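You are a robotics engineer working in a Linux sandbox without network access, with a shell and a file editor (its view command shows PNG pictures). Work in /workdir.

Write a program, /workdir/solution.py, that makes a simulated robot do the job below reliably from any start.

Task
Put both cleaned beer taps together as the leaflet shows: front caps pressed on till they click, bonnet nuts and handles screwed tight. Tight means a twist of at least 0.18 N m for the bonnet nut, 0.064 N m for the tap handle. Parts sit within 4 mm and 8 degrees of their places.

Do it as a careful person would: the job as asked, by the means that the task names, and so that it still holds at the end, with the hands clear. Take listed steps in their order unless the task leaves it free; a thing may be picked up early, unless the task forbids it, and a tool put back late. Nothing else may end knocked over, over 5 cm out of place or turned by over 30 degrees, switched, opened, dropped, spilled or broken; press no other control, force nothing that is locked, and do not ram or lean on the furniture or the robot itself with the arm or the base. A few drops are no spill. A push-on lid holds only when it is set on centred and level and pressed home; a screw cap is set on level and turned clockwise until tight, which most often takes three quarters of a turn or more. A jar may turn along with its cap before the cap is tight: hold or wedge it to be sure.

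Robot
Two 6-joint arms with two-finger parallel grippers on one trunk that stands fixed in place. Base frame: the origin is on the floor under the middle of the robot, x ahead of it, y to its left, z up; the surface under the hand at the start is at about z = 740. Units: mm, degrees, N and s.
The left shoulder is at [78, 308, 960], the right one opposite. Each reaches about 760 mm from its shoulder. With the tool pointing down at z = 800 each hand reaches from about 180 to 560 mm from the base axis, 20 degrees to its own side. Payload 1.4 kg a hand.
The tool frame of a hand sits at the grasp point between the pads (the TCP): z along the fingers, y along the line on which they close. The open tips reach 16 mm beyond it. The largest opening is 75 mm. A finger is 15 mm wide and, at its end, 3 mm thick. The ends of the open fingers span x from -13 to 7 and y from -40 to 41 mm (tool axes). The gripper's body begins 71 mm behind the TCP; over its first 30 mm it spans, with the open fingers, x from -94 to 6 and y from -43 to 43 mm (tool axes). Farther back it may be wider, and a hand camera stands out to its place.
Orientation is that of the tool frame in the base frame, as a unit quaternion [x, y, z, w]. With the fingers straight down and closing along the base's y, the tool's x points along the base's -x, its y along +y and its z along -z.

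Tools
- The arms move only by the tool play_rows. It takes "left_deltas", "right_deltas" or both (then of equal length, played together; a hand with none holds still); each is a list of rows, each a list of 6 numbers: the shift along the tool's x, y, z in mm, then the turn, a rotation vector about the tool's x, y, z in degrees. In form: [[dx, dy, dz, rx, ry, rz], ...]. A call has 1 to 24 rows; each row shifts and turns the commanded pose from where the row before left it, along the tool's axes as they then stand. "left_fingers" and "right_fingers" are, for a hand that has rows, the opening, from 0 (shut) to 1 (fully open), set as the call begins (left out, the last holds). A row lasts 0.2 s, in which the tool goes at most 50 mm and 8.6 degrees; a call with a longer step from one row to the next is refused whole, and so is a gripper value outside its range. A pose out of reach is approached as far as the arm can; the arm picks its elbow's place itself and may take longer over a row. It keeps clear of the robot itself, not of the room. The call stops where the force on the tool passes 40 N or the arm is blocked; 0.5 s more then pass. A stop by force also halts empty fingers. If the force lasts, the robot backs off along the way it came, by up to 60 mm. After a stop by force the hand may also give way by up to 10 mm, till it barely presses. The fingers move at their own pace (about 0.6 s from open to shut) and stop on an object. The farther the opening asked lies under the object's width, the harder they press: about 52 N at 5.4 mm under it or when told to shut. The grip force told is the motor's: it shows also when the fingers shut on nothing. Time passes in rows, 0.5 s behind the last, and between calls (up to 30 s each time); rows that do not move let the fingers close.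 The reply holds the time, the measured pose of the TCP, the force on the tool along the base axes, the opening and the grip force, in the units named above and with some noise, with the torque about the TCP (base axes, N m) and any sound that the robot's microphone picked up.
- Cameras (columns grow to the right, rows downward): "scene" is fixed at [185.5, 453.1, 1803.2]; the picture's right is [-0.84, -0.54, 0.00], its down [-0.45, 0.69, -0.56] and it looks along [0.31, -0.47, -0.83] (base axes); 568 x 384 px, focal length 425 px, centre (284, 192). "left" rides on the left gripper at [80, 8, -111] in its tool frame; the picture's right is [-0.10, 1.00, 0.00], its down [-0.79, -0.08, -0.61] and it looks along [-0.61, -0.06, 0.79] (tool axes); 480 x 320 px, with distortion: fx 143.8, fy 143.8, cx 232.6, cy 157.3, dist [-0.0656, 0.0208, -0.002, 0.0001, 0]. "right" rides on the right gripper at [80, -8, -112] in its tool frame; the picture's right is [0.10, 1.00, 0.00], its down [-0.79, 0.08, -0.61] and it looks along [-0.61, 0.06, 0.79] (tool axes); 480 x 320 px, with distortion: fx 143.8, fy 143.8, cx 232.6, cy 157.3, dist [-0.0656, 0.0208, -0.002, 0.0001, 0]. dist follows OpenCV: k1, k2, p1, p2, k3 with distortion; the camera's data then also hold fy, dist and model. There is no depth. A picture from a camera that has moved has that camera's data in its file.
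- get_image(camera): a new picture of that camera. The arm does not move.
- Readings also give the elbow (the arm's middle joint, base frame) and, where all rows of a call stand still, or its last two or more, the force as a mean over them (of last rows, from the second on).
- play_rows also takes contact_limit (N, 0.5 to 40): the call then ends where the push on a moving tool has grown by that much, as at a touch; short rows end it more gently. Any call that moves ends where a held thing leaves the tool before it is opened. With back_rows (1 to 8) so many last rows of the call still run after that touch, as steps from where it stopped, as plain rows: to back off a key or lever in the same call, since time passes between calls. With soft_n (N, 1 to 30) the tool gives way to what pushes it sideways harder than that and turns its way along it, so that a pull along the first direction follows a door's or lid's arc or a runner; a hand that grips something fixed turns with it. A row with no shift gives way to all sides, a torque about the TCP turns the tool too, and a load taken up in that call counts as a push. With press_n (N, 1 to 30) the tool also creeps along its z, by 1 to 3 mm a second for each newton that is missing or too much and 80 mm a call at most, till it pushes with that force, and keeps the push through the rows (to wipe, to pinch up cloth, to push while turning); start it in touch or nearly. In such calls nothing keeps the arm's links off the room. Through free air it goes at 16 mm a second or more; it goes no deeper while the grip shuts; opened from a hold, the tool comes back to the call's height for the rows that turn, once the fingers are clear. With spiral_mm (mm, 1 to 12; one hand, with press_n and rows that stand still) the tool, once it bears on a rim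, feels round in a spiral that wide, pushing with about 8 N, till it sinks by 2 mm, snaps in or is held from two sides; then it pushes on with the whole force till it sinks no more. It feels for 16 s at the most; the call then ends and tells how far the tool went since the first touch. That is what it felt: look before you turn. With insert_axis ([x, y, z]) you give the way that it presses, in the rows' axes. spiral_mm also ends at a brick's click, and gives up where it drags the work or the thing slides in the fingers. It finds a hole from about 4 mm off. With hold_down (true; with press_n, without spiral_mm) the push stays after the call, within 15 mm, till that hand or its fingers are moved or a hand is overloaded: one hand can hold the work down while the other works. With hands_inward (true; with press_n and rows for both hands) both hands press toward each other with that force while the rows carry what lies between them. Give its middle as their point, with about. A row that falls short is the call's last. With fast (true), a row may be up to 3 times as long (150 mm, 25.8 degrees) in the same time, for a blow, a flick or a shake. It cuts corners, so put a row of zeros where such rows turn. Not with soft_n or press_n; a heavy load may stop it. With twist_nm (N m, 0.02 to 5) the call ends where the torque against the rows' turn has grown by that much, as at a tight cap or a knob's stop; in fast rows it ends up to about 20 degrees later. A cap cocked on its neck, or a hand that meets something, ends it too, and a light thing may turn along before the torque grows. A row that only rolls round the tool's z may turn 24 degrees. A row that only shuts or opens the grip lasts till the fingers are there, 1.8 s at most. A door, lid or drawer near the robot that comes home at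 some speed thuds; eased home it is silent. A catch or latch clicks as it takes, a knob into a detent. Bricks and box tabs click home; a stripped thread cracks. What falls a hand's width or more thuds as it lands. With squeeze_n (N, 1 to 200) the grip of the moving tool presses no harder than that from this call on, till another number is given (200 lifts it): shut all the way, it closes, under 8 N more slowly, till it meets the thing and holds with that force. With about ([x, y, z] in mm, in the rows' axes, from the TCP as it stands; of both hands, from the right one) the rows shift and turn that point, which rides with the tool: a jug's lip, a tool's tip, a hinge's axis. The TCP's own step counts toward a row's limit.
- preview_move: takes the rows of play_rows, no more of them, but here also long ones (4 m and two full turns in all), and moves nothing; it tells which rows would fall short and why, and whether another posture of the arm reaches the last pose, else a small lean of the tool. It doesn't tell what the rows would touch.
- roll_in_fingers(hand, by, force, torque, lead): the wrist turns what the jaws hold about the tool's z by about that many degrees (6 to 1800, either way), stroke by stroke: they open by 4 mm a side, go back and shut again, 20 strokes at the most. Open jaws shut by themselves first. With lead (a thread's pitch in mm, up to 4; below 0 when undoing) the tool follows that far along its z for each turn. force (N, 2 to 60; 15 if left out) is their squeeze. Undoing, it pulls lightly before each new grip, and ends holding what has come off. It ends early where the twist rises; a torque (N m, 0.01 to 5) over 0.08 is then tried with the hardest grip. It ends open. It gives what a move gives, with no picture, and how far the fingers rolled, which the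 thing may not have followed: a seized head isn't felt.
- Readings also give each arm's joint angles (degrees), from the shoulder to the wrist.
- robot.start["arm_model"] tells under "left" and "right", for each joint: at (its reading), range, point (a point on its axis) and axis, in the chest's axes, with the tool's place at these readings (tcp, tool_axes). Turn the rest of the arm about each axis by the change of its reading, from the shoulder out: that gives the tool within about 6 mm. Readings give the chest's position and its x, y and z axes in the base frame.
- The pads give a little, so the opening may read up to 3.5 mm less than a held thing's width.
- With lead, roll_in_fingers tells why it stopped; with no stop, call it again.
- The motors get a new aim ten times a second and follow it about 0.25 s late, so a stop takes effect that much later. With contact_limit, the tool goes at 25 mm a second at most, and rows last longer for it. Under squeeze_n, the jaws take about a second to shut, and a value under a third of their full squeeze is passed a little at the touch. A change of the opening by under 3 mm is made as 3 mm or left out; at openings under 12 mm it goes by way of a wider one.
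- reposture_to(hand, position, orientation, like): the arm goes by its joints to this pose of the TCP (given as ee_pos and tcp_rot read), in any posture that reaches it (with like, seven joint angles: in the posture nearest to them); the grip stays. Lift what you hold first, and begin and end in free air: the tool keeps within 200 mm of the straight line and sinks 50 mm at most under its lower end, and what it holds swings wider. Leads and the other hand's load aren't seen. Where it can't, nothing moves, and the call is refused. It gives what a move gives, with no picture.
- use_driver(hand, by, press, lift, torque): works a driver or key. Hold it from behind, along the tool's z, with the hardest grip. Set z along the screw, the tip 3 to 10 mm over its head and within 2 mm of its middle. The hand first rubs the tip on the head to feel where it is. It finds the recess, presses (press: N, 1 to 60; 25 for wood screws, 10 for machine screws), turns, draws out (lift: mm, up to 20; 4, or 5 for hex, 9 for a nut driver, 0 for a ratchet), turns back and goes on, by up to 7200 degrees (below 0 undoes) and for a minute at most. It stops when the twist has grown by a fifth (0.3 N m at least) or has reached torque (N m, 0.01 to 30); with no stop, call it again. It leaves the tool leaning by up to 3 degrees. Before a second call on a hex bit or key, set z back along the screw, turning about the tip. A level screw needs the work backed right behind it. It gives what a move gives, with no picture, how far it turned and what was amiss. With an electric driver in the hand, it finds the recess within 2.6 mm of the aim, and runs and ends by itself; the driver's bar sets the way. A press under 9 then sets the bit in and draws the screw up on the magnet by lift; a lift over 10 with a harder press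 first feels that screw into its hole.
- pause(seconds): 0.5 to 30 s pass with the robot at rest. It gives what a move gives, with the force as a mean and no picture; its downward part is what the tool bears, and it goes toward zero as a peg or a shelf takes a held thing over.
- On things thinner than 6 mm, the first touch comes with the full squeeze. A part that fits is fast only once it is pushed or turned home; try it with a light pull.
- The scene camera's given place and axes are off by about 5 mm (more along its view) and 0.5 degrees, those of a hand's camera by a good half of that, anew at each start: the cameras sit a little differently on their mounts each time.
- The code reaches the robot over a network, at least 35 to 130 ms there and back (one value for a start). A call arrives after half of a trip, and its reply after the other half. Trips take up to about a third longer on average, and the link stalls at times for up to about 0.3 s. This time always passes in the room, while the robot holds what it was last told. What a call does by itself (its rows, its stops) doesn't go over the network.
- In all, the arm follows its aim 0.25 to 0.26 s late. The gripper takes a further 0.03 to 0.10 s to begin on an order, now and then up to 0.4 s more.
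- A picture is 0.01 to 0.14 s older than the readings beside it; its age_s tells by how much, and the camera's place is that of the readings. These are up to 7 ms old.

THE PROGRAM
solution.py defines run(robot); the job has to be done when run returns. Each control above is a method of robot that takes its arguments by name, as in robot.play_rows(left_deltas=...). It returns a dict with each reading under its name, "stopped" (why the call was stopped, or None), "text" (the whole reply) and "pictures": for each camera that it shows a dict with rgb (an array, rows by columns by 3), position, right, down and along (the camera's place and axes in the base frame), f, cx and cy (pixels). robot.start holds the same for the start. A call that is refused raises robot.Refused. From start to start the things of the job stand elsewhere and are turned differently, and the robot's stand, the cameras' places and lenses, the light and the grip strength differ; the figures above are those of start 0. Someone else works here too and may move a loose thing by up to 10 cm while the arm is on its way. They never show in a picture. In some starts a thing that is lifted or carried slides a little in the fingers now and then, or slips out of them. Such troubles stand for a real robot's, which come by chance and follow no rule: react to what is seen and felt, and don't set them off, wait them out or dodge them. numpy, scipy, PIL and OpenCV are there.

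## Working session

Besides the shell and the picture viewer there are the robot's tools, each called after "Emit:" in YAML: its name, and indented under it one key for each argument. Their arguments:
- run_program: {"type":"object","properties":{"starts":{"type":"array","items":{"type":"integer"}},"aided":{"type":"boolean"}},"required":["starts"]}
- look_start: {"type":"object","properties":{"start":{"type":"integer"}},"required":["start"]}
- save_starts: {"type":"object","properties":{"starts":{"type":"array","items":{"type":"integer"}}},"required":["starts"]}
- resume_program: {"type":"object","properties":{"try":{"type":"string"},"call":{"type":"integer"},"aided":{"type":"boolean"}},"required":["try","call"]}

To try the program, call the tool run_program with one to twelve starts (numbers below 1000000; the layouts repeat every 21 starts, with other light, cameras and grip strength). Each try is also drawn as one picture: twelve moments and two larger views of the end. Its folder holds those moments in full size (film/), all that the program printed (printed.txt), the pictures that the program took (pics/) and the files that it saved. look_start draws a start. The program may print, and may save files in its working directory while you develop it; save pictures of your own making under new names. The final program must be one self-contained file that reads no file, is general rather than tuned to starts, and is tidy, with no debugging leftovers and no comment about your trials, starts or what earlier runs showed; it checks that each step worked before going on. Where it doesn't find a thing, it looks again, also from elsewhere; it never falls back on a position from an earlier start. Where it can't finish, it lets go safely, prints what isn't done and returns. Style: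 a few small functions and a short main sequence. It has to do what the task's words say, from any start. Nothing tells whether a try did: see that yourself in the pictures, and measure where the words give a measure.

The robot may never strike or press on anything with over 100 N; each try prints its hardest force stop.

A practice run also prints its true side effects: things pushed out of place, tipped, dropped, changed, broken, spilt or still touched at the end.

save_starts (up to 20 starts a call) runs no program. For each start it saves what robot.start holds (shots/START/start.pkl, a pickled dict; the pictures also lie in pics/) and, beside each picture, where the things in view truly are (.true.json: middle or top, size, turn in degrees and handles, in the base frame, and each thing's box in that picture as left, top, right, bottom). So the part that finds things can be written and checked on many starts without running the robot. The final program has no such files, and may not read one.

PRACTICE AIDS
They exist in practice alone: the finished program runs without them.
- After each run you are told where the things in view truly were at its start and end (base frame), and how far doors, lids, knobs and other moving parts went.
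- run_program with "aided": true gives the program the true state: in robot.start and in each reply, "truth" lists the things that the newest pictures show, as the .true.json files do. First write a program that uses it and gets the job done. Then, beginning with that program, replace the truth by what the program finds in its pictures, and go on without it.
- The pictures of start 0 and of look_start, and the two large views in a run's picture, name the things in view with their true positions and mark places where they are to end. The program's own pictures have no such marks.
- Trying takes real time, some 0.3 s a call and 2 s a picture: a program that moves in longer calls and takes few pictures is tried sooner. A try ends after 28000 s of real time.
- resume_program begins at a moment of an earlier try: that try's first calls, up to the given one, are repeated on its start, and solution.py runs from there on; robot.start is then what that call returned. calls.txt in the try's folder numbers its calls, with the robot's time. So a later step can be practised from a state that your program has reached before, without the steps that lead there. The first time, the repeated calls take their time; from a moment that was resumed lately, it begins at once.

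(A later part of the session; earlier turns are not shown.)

View /workdir/pics/m0.png

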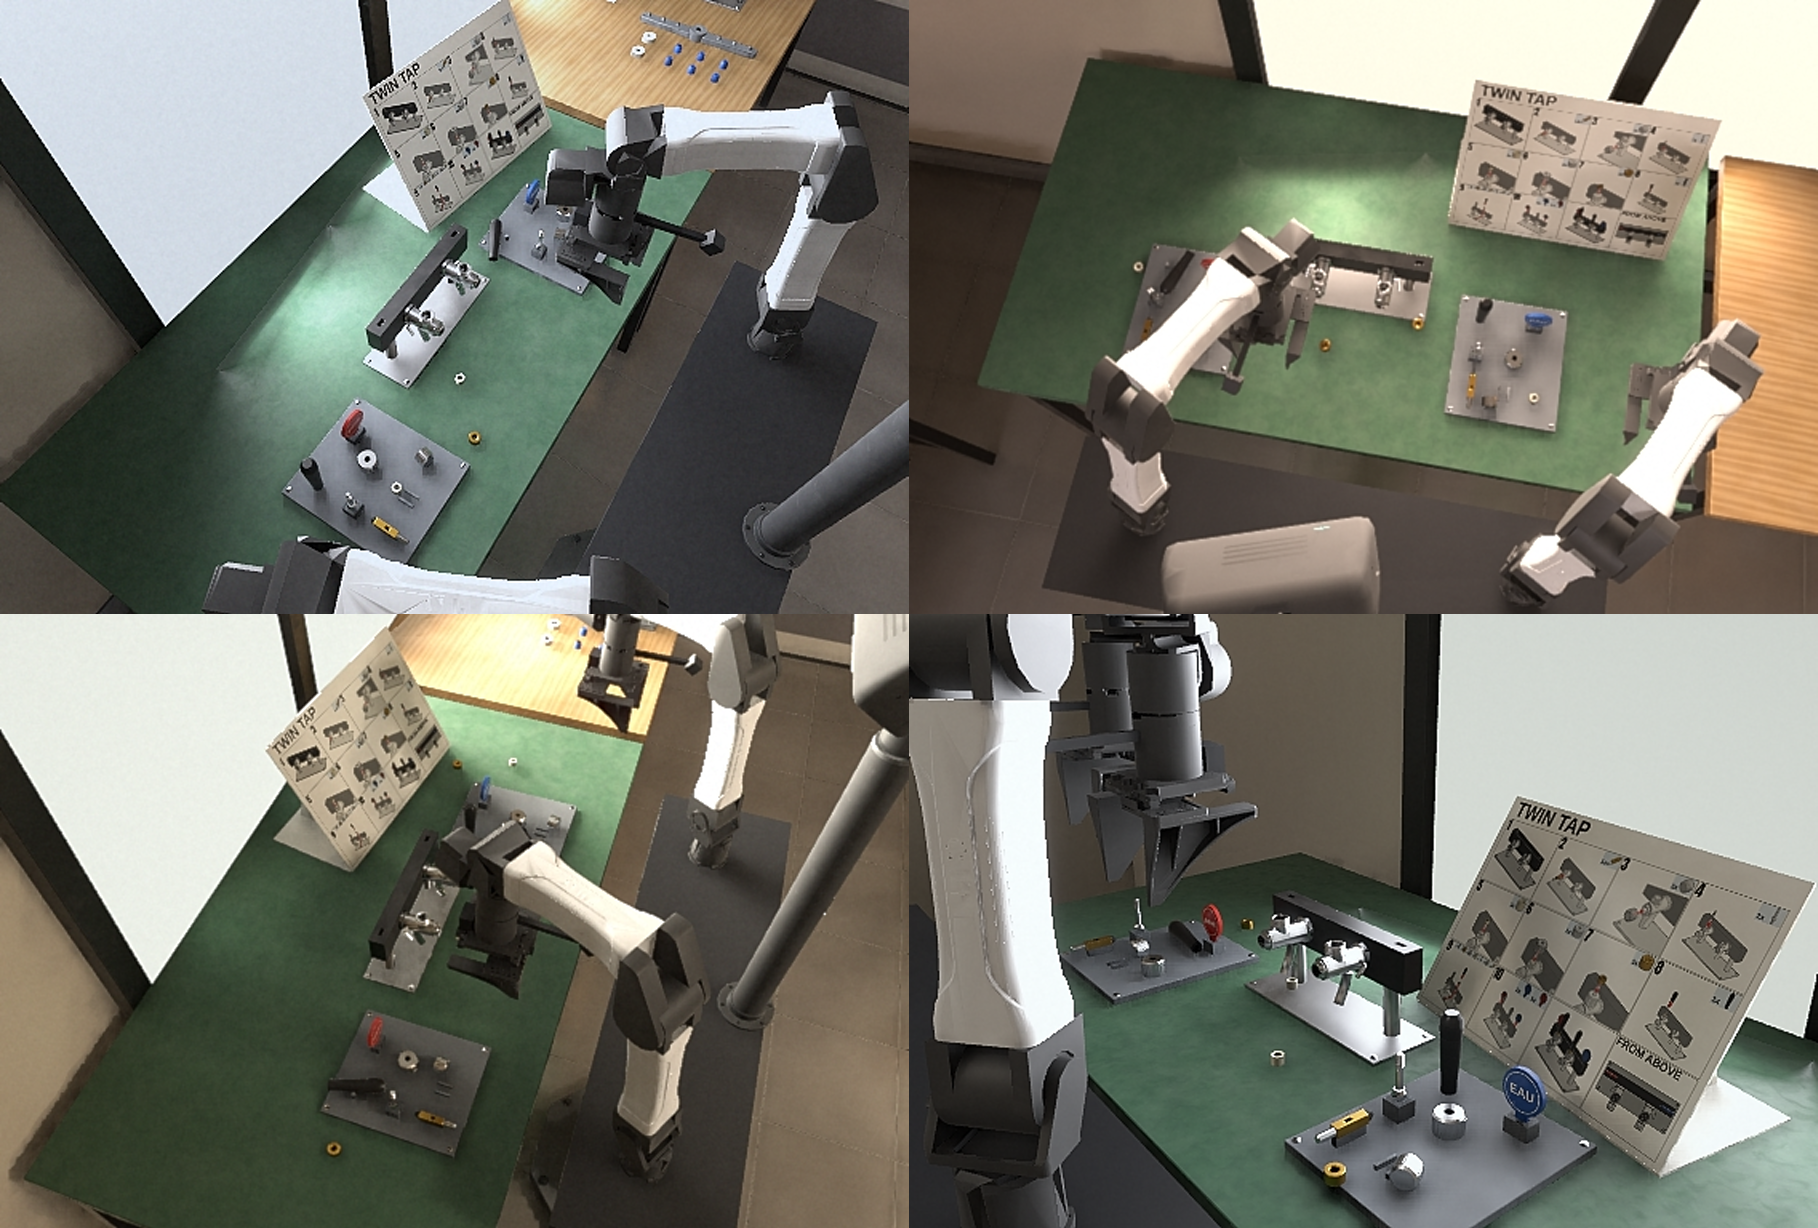

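View /workdir/pics/m4.png

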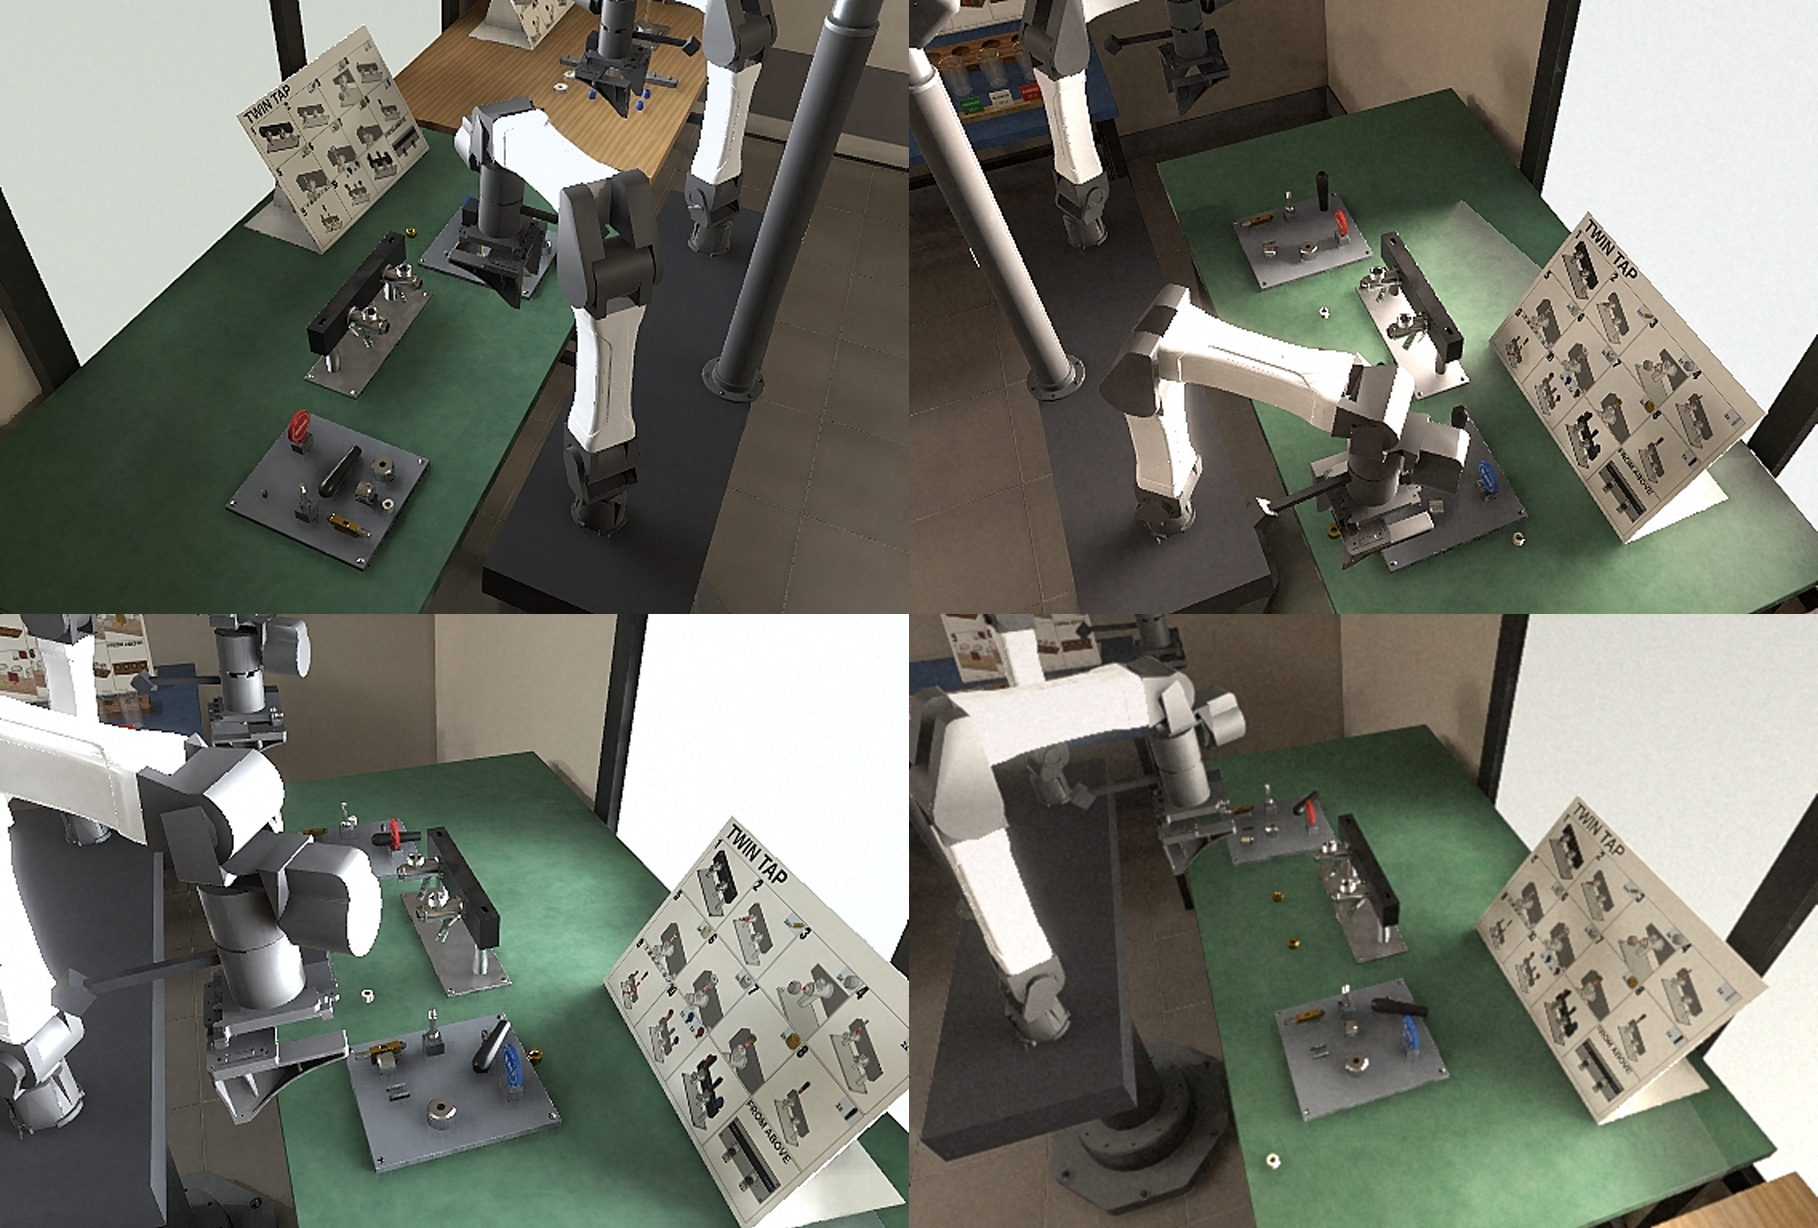

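View /workdir/pics/m8.png

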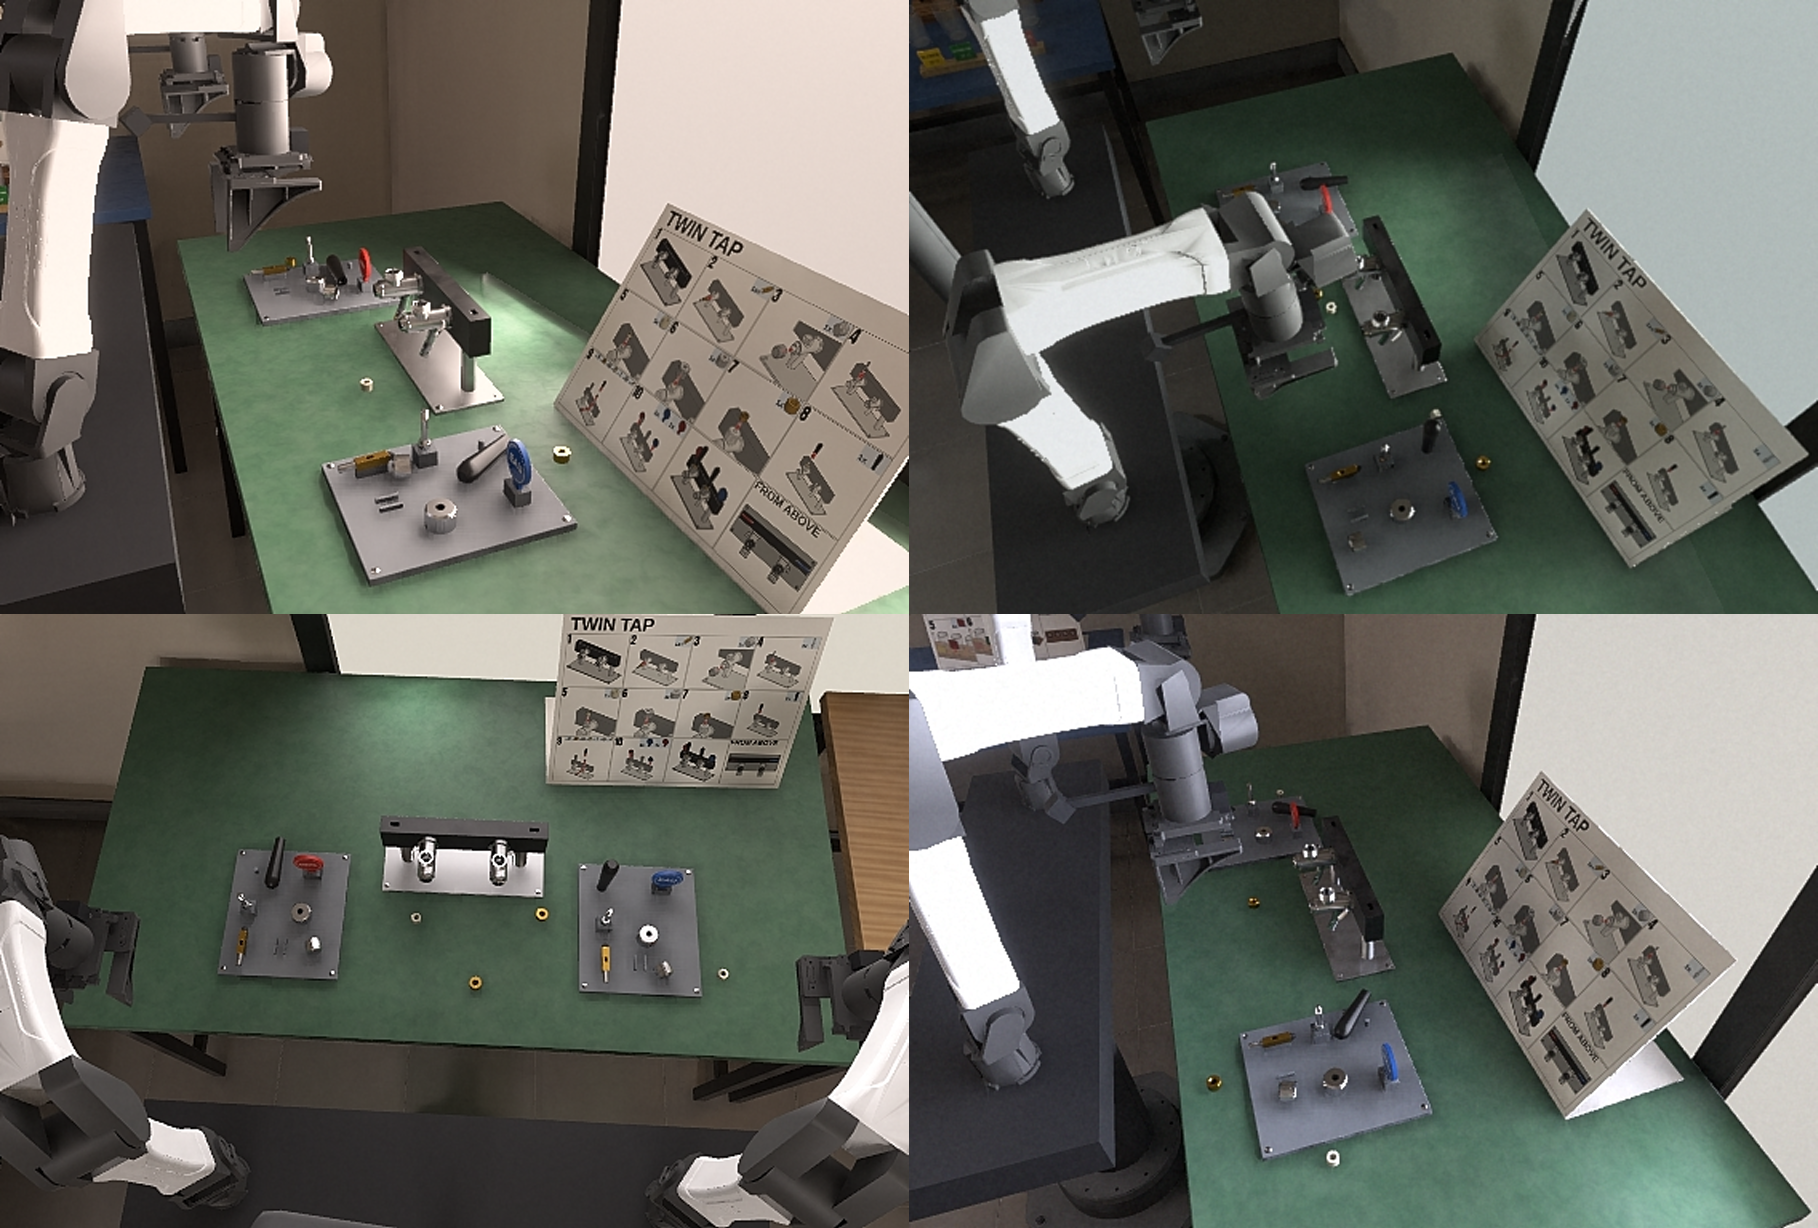

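```bash
cd /workdir; cat > tl2.py <<'E'
import json,glob,sys
for s in map(int,sys.argv[1:]):
    seen={}
    for c in ['scene','left','right']:
        for t in json.load(open(f'shots/{s}/pics/000_{c}.true.json'))['things']:
            seen[(t['name'],tuple(t['centre']))]=t
    print('--',s, json.load(open(f'shots/{s}/pics/000_scene.json'))['position'])
    out={}
    for k,t in sorted(seen.items(),key=lambda kv:(kv[0][0],-kv[0][1][1])):
        out.setdefault(t['name'],[]).append('%d,%d,%d y%d t%d'%(*t['centre'],t['yaw'],t['tilt']))
    print('; '.join(k.split()[-1]+' '+' | '.join(v) for k,v in out.items() if 'badge' not in k))
E
python3 tl2.py 6 7 8 9 10 11 12 13 14 15 16 17 18 19
```

```text
-- 6 [310.0, -927.8, 1481.1]
lever 495,360,788 y-90 t0 | 495,-240,788 y-90 t0; washer 435,-105,746 y-39 t0; nut 480,248,761 y-76 t0 | 472,-355,761 y-119 t0; collar 369,219,746 y107 t0 | 620,-290,746 y155 t0; cap 407,330,764 y-87 t90 | 427,-258,763 y92 t90; handle 580,304,761 y104 t86 | 567,-269,761 y48 t87; piston 425,360,767 y-90 t0 | 425,-239,767 y-88 t0
-- 7 [336.7, -912.3, 1575.0]
lever 495,260,788 y-90 t0 | 495,-340,788 y-90 t0; washer 325,-545,746 y-141 t0; nut 483,176,761 y1 t0 | 478,-446,761 y-89 t0; collar 448,-26,746 y169 t0 | 447,-158,746 y-122 t0; cap 422,154,764 y66 t90 | 489,-382,763 y-103 t90; handle 578,250,761 y113 t87 | 578,-367,761 y-104 t87; piston 425,260,767 y-90 t0 | 425,-340,767 y-90 t0
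-- 8 [180.8, -975.4, 1324.6]
lever 445,360,788 y-90 t0 | 445,-240,788 y-90 t0; washer 431,-41,746 y-65 t0; nut 438,289,761 y-92 t0 | 423,-349,761 y-79 t0; collar 424,439,746 y24 t0 | 604,-282,746 y122 t0; cap 451,239,763 y-120 t90 | 410,-256,763 y76 t90; handle 487,336,761 y-93 t87 | 507,-274,761 y33 t87; piston 375,360,767 y-90 t0 | 375,-239,767 y-87 t0
-- 9 [283.5, -683.9, 1759.2]
lever 445,260,788 y-90 t0 | 445,-340,788 y-90 t0; washer 459,-42,746 y1 t0 | 552,-292,748 y-179 t90; nut 421,148,761 y11 t0 | 442,-420,761 y-72 t0; collar 443,-6,746 y-164 t0 | 589,-390,746 y140 t180; cap 426,203,763 y-102 t90 | 366,-441,763 y-88 t90; handle 537,234,761 y69 t86 | 517,-340,797 y-90 t0; piston 375,260,767 y-90 t0 | 375,-340,767 y-90 t0
-- 10 [62.8, -23.7, 1919.5]
lever 495,360,788 y-90 t0 | 495,-240,788 y-90 t0; washer 495,76,746 y-7 t0 | 421,-437,746 y65 t0; nut 489,269,761 y-126 t0 | 477,-312,761 y-80 t0; collar 386,-29,746 y-178 t0 | 512,-138,746 y-33 t0; cap 431,242,763 y-70 t90 | 418,-336,763 y-68 t90; handle 581,326,761 y-1 t86 | 567,-240,797 y-90 t0; piston 425,360,767 y-90 t0 | 425,-240,767 y-90 t0
-- 11 [349.5, -831.0, 1516.9]
lever 445,310,788 y-90 t0 | 445,-290,788 y-90 t0; washer 415,-474,746 y71 t0; nut 451,209,761 y86 t0 | 445,-377,761 y88 t0; collar 399,31,746 y15 t0 | 284,-322,746 y44 t0; cap 378,197,763 y-112 t90 | 378,-374,763 y-108 t90; handle 528,281,761 y-105 t87 | 500,-272,761 y126 t87; piston 375,310,767 y-90 t0 | 375,-290,767 y-90 t0
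-- 12 [135.7, -688.3, 1659.3]
lever 445,310,788 y-90 t0 | 445,-290,788 y-90 t0; washer 429,-174,746 y48 t0; nut 453,224,761 y-76 t0 | 436,-399,761 y-60 t0; collar 674,248,746 y92 t0 | 279,-182,746 y164 t0; cap 387,219,763 y-80 t90 | 484,-339,763 y-102 t90; handle 502,319,761 y-126 t87 | 517,-290,797 y-90 t0; piston 375,310,767 y-90 t0 | 375,-290,767 y-90 t0
-- 13 [-293.5, 587.0, 1886.5]
lever 445,360,788 y-90 t0 | 445,-240,788 y-90 t0; washer 288,179,746 y-141 t0; nut 404,251,761 y-92 t0 | 384,-356,761 y-96 t0; collar 439,4,746 y142 t0 | 460,-471,746 y-83 t0; cap 469,246,763 y-97 t90 | 481,-309,763 y-69 t90; handle 518,324,761 y28 t87 | 517,-240,797 y-90 t0; piston 375,360,767 y-90 t0 | 375,-240,767 y-90 t0
-- 14 [263.9, -753.5, 1618.3]
lever 445,310,788 y-90 t0 | 445,-290,788 y-90 t0; washer 413,4,746 y91 t0; nut 473,201,761 y-85 t0 | 447,-399,761 y-49 t0; collar 432,419,746 y77 t0 | 407,-127,746 y-19 t0; cap 414,215,763 y-118 t90 | 358,-363,763 y-92 t90; handle 522,280,761 y-164 t87 | 517,-290,797 y-90 t0; piston 375,310,767 y-90 t0 | 375,-290,767 y-90 t0
-- 15 [277.2, -667.9, 1769.1]
lever 495,360,788 y-90 t0 | 495,-240,788 y-90 t0; washer 501,-148,746 y135 t0 | 316,-311,746 y164 t0; nut 504,248,761 y-93 t0 | 482,-320,761 y-116 t0; collar 426,104,746 y3 t0 | 618,-391,751 y127 t41; cap 482,313,763 y-80 t90 | 413,-333,763 y-75 t90; handle 590,334,761 y-65 t86 | 562,-278,761 y-62 t87; piston 425,360,767 y-90 t0 | 425,-240,767 y-90 t0
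-- 16 [-97.2, -827.4, 1477.6]
lever 445,310,788 y-90 t0 | 445,-290,788 y-90 t0; washer 459,-122,746 y26 t0; nut 457,180,761 y1 t0 | 389,-404,761 y-105 t0; collar 369,43,746 y7 t0 | 513,-447,756 y170 t0; cap 375,220,763 y-82 t90 | 408,-341,763 y-91 t90; handle 500,300,761 y100 t87 | 514,-333,761 y142 t87; piston 375,310,767 y-90 t0 | 375,-290,767 y-90 t0
-- 17 [185.8, -683.5, 1710.6]
lever 495,210,788 y-90 t0 | 495,-390,788 y-90 t0; washer 450,-588,746 y114 t0; nut 495,151,761 y-29 t0 | 497,-450,761 y-103 t0; collar 475,-91,746 y11 t0 | 441,-217,746 y-148 t0; cap 431,116,763 y-96 t90 | 477,-504,763 y-74 t90; handle 567,210,797 y-90 t0 | 567,-390,797 y-90 t0; piston 425,210,767 y-90 t0 | 425,-390,767 y-90 t0
-- 18 [387.9, -757.3, 1656.2]
lever 445,410,788 y-90 t0 | 445,-190,788 y-90 t0; washer 288,302,746 y132 t0 | 312,115,746 y176 t0; nut 455,347,761 y141 t0 | 465,-248,761 y-32 t0; collar 424,-55,746 y-2 t0; cap 358,380,760 y-164 t180 | 376,-283,763 y-75 t90; handle 517,410,797 y-90 t0 | 517,-190,797 y-90 t0; piston 375,410,767 y-91 t0 | 375,-190,767 y-90 t0
-- 19 [208.4, -138.6, 1888.9]
lever 445,360,788 y-90 t0 | 445,-240,788 y-90 t0; washer 307,52,746 y107 t0; nut 455,288,761 y-116 t0 | 442,-349,761 y-91 t0; collar 427,147,746 y-158 t0 | 317,-113,746 y-104 t0; cap 393,249,763 y-91 t90 | 393,-299,768 y-83 t91; handle 517,360,797 y-90 t0 | 539,-271,761 y-109 t87; piston 375,359,767 y-69 t0 | 375,-240,767 y-90 t0
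```

```bash
cd /workdir
cat > solution.py <<'E'
import numpy as np, time, pickle
from scipy.spatial.transform import Rotation as Rot

def pose(r, h):
    return np.array(r[h+'_ee_pos']), Rot.from_quat(r[h+'_tcp_rot']).as_matrix()

def tool(yaw=0, pitch=0):
    return Rot.from_euler('ZY', [yaw, -pitch], degrees=True).as_matrix() @ np.diag([-1., 1, -1])

class Arm:
    def __init__(s, robot, h):
        s.robot, s.h = robot, h
        s.p, s.R = pose(robot.start, h)
    def go(s, p, R=None, step=40, **kw):
        R = s.R if R is None else R
        p = np.array(p, float)
        rv = Rot.from_matrix(s.R.T @ R).as_rotvec()
        n = int(max(1, np.ceil(np.linalg.norm(p - s.p) / step), np.ceil(np.degrees(np.linalg.norm(rv)) / 8)))
        rows = []
        for i in range(n):
            Ri = s.R @ Rot.from_rotvec(rv * i / n).as_matrix()
            rows.append(list(Ri.T @ (p - s.p) / n) + list(np.degrees(rv) / n))
        for i in range(0, n, 24):
            r = s.robot.play_rows(**{s.h + '_deltas': rows[i:i+24]}, **kw)
        s.p, s.R = p, R
        q, Q = pose(r, s.h)
        print(s.h, 'cmd', p.round(1), 'err', (q - p).round(1), np.degrees(Rot.from_matrix(Q @ R.T).as_rotvec()).round(1), r['stopped'], r[s.h+'_ft_force'], r.get(s.h+'_joint angles'), list(r['pictures']))
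        return r

def run(robot):
    t=time.time()
    a = Arm(robot, 'right')
    r = a.go([350, -300, 1000], tool())
    print(r['text']); print(r.keys())
    print(time.time()-t)
    r = robot.get_image(camera='right')
    print(r['text']); print(r.keys())
    print(time.time()-t)
    for p, yaw, pit in [([450, -340, 980], 0, 30), ([550, -300, 980], 0, 40), ([600, -300, 980], 0, 40),([600, -380, 980], 0, 40)]:
        a.go(p, tool(yaw, pit))
        robot.get_image(camera='right')
        print(time.time()-t)
    robot.get_image(camera='scene')
    print(robot.preview_move(right_deltas=[[0,0,300,0,0,0]])['text'])
E
```

```text
(no output)
```

Emit:
run_program:
  starts: [10]
  aided: true

```text
start 10: the program ran to its end; ended at 7 s after 12 calls; force stops 0; side effects: none; picture: runs/003_start10/film.png
truly, at the start (base frame, mm): valve piston middle [425.0, 360.0, 767.0], turned -90.0 degrees; ball lever middle [495.0, 360.0, 788.0], turned -90.0 degrees; ball washer middle [495.0, 76.0, 746.0], turned -7.0 degrees; brass collar middle [386.0, -29.0, 746.0], turned -178.0 degrees; beer badge middle [567.0, 260.0, 787.0], turned -90.0 degrees; valve piston middle [425.0, -240.0, 767.0], turned -90.0 degrees; ball lever middle [495.0, -240.0, 788.0], turned -90.0 degrees; ball washer middle [421.0, -437.0, 746.0], turned 65.0 degrees; brass collar middle [512.0, -138.0, 746.0], turned -33.0 degrees; water badge middle [567.0, -340.0, 787.0], turned -90.0 degrees; front cap middle [431.0, 242.0, 763.0], turned -70.0 degrees; bonnet nut middle [489.0, 269.0, 761.0], turned -126.0 degrees; tap handle middle [581.0, 326.0, 761.0], turned -1.0 degrees; front cap middle [418.0, -336.0, 763.0], turned -68.0 degrees; bonnet nut middle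 [477.0, -312.0, 761.0], turned -80.0 degrees; tap handle middle [567.0, -240.0, 797.0], turned -90.0 degrees
truly, at the end (base frame, mm): valve piston middle [425.0, 360.0, 767.0], turned -90.0 degrees; ball lever middle [495.0, 360.0, 788.0], turned -90.0 degrees; ball washer middle [495.0, 76.0, 746.0], turned -7.0 degrees; brass collar middle [386.0, -29.0, 746.0], turned -178.0 degrees; beer badge middle [567.0, 260.0, 787.0], turned -90.0 degrees; valve piston middle [425.0, -240.0, 767.0], turned -90.0 degrees; ball lever middle [495.0, -240.0, 788.0], turned -90.0 degrees; ball washer middle [421.0, -437.0, 746.0], turned 65.0 degrees; brass collar middle [512.0, -138.0, 746.0], turned -33.0 degrees; water badge middle [567.0, -340.0, 787.0], turned -90.0 degrees; front cap middle [431.0, 242.0, 763.0], turned -70.0 degrees; bonnet nut middle [489.0, 269.0, 761.0], turned -126.0 degrees; tap handle middle [581.0, 326.0, 761.0], turned -1.0 degrees; front cap middle [418.0, -336.0, 763.0], turned -68.0 degrees; bonnet nut middle [477.0, -312.0, 761.0], turned -80.0 degrees; tap handle middle [567.0, -240.0, 797.0], turned -90.0 degrees
right cmd [ 350. -300. 1000.] err [-5.2 -1.2  0.7] [0.1 0.3 1.6] None [-3.3, 0.3, -1.9] [0.0, 12.9, 0.0, 85.5, 81.9, 89.9, -1.7] []
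time_s: 1.6
left_ee_pos: [270.6, 452.4, 1010.3]
left_tcp_rot: [-0.005, 1.0, 0.002, 0.003]
left_ft_force: [0.4, -0.4, 0.3]
left_wrist_torque: [0.0, 0.01, -0.02]
left_gripper_width: 75.0
left_finger_force: 0.1
left_joint angles: [-30.9, 5.4, 0.0, 92.0, 82.3, 90.1, -30.3]
left_elbow: [98.1, 323.0, 1223.0]
right_ee_pos: [344.8, -301.2, 1000.7]
right_tcp_rot: [-0.014, 1.0, 0.001, -0.003]
right_ft_force: [-3.3, 0.3, -1.9]
right_wrist_torque: [-0.04, 0.01, 0.06]
right_gripper_width: 75.0
right_finger_force: 0.1
right_joint angles: [0.0, 12.9, 0.0, 85.5, 81.9, 89.9, -1.7]
right_elbow: [139.0, -300.0, 1216.9]
right joints allow a turn about the tool's z of: [120.0, -120.0]
chest position: [-0.0, -0.2, 960.1]
chest axes: [[1.0, 0.0, 0.0], [0.0, 1.0, 0.0], [0.0, 0.0, 1.0]]
dict_keys(['stopped', 'text', 'time_s', 'left_ee_pos', 'left_tcp_rot', 'left_ft_force', 'left_wrist_torque', 'left_gripper_width', 'left_finger_force', 'left_joint angles', 'left_elbow', 'right_ee_pos', 'right_tcp_rot', 'right_ft_force', 'right_wrist_torque', 'right_gripper_width', 'right_finger_force', 'right_joint angles', 'right_elbow', "right joints allow a turn about the tool's z of", 'chest position', 'chest axes', 'truth', 'pictures'])
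1.6282758712768555
taken
dict_keys(['stopped', 'text', 'taken', 'truth', 'pictures'])
2.747112274169922
right cmd [ 450. -340.  980.] err [-7.8  1.9 -7. ] [ 0.1  3.4 -0.8] None [2.7, 0.4, 0.9] [-6.2, 9.6, 0.0, 97.0, 46.8, 87.6, -4.8] []
4.986211776733398
right cmd [ 550. -300.  980.] err [-9.1 -0.5 -1. ] [0.2 1.5 0.9] None [-3.6, -1.1, -0.7] [-0.3, 20.8, 0.0, 85.8, 34.9, 89.1, -0.8] []
6.848266839981079
right cmd [ 600. -300.  980.] err [ 3.  -1.3  8.2] [ 0.1 -1.8  0.5] None [-6.8, -0.6, -3.3] [-0.3, 32.9, 0.0, 67.6, 37.7, 89.5, -0.5] []
9.318289041519165
right cmd [ 600. -380.  980.] err [ 0.3 -7.   7.7] [-0.4 -1.2 -2.3] None [-7.6, -0.8, -2.8] [-10.1, 35.0, 0.0, 63.9, 40.2, 85.1, -6.1] []
11.164270639419556
right hand would fall short: row 1 (row 1: the arm is stretched; short by 147.0 mm and 0.0 degrees; no clear posture reaches the last pose from here)
```

```bash
cd /workdir; ls -R runs/003_start10; cat runs/003_start10/calls.txt | head -20; cat > mont.py <<'E'
import cv2,sys,numpy as np
def mont(files,out,scale=2,cols=2,crop=None,label=True):
    ims=[]
    for f in files:
        im=cv2.imread(f) if isinstance(f,str) else f
        if crop: im=im[crop[1]:crop[3],crop[0]:crop[2]]
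        im=cv2.resize(im,None,fx=scale,fy=scale,interpolation=cv2.INTER_CUBIC)
        if isinstance(f,str) and label: cv2.putText(im,f.split('/')[-1][:-4],(3,14),0,.5,(0,255,255),1)
        ims.append(im)
    H=max(i.shape[0] for i in ims);W=max(i.shape[1] for i in ims)
    ims=[cv2.copyMakeBorder(i,0,H-i.shape[0],0,W-i.shape[1],0) for i in ims]
    while len(ims)%cols: ims.append(ims[0]*0)
    cv2.imwrite(out,np.vstack([np.hstack(ims[i:i+cols]) for i in range(0,len(ims),cols)]))
if __name__=='__main__':
    a=sys.argv
    crop=None
    if ',' in a[4]: crop=list(map(int,a.pop(4).split(',')))
    mont(a[4:],a[1],float(a[2]),int(a[3]),crop)
E
python3 mont.py pics/a.png 1.8 2 $(ls runs/003_start10/pics/*right.png | tail -4)
```

```text
runs/003_start10:
calls.txt
film
film.png
pics
printed.txt
solution.py

runs/003_start10/film:
00_0s.png
01_0s.png
02_5s.png
03_5s.png
04_5s.png
05_5s.png
06_7s.png
07_7s.png
08_7s.png
09_7s.png
10_7s.png
11_7s.png

runs/003_start10/pics:
000_left.json
000_left.png
000_right.json
000_right.png
000_scene.json
000_scene.png
002_right.json
002_right.png
004_right.json
004_right.png
006_right.json
006_right.png
009_right.json
009_right.png
011_right.json
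011_right.png
012_scene.json
012_scene.png
1 1.6 s play_rows
2 1.6 s get_image
3 3.0 s play_rows
4 3.0 s get_image
5 4.2 s play_rows
6 4.2 s get_image
7 5.2 s play_rows
8 5.3 s get_image
9 6.2 s play_rows
10 6.3 s get_image
11 6.6 s get_image
12 6.6 s preview_move
```

View /workdir/runs/003_start10/film.png

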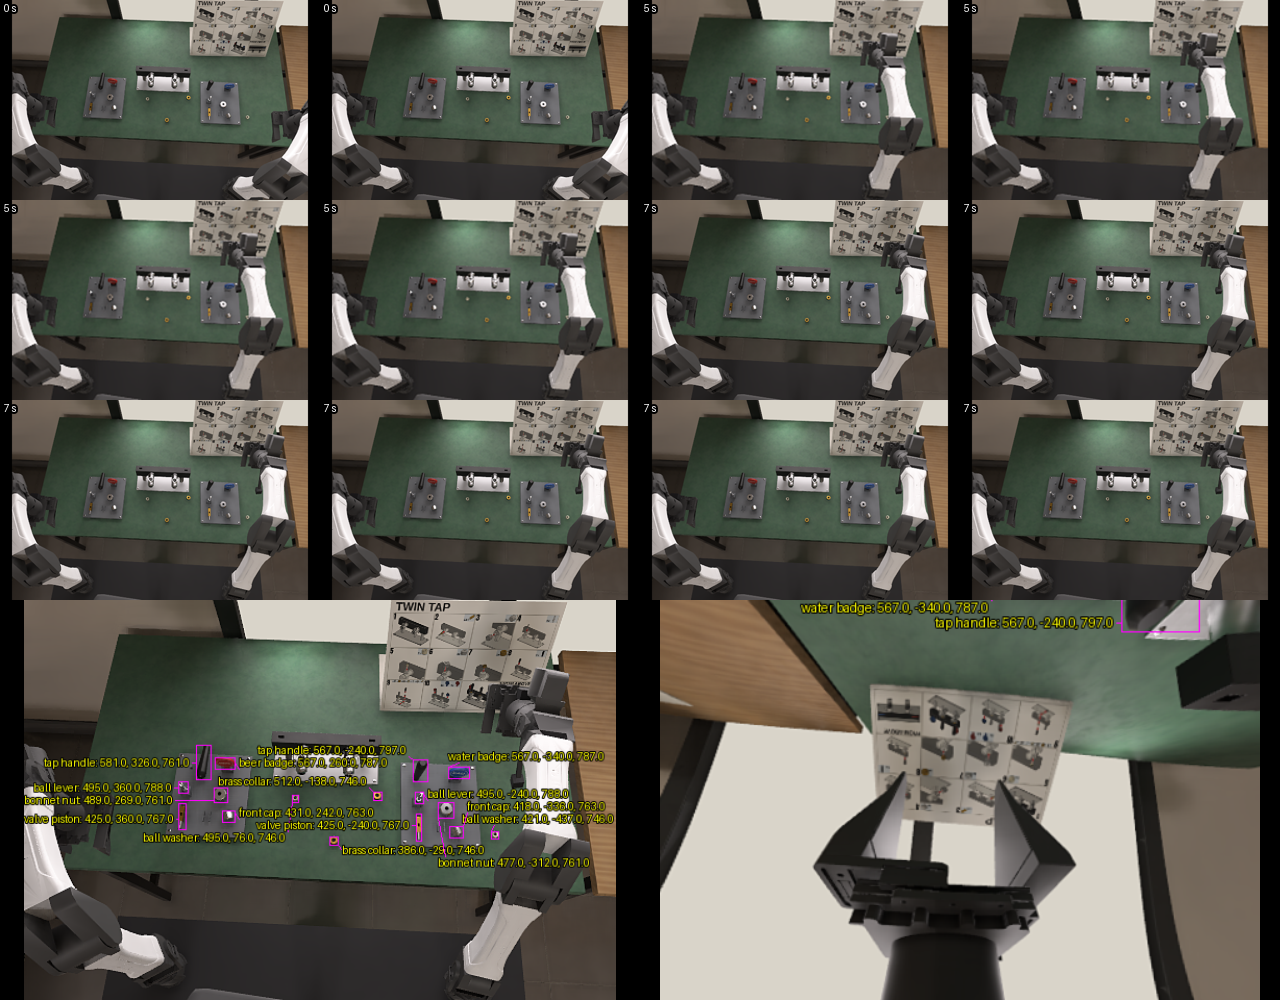

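View /workdir/pics/a.png

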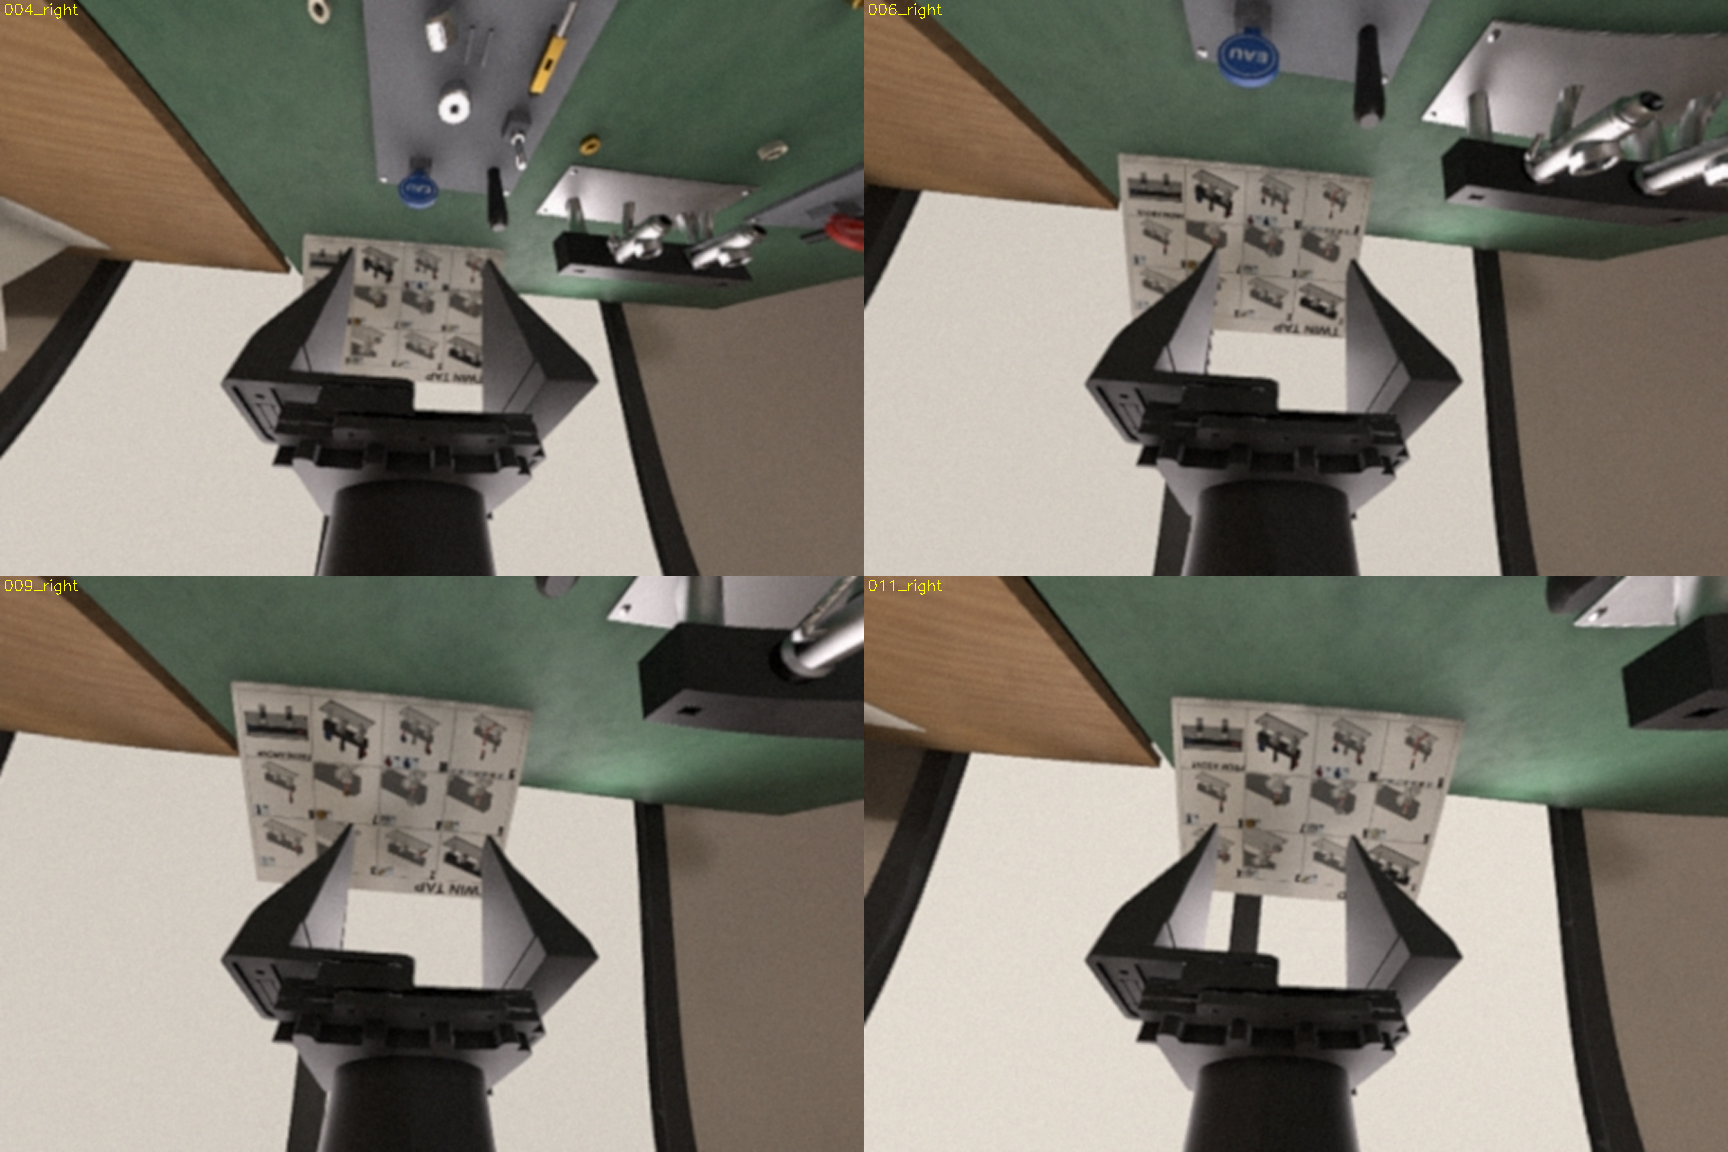

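```bash
cd /workdir; cat > leaf.py <<'E'
import cv2,numpy as np
def w(s,pts):
    im=cv2.imread(f'shots/{s}/pics/000_scene.png')
    H=cv2.getPerspectiveTransform(np.float32(pts)/1.6,np.float32([[0,0],[1200,0],[1200,900],[0,900]]))
    return cv2.warpPerspective(im,H,(1200,900),flags=cv2.INTER_LANCZOS4)
a=w(3,[[1518-909,797-614],[1812-909,882-614],[1661-909,1172-614],[1420-909,1000-614]])
b=w(8,[[668,204],[945,310],[790,625],[556,400]])
cv2.imwrite('pics/a.png',np.vstack([a,b]))
E
python3 leaf.py
```

```text
(no output)
```

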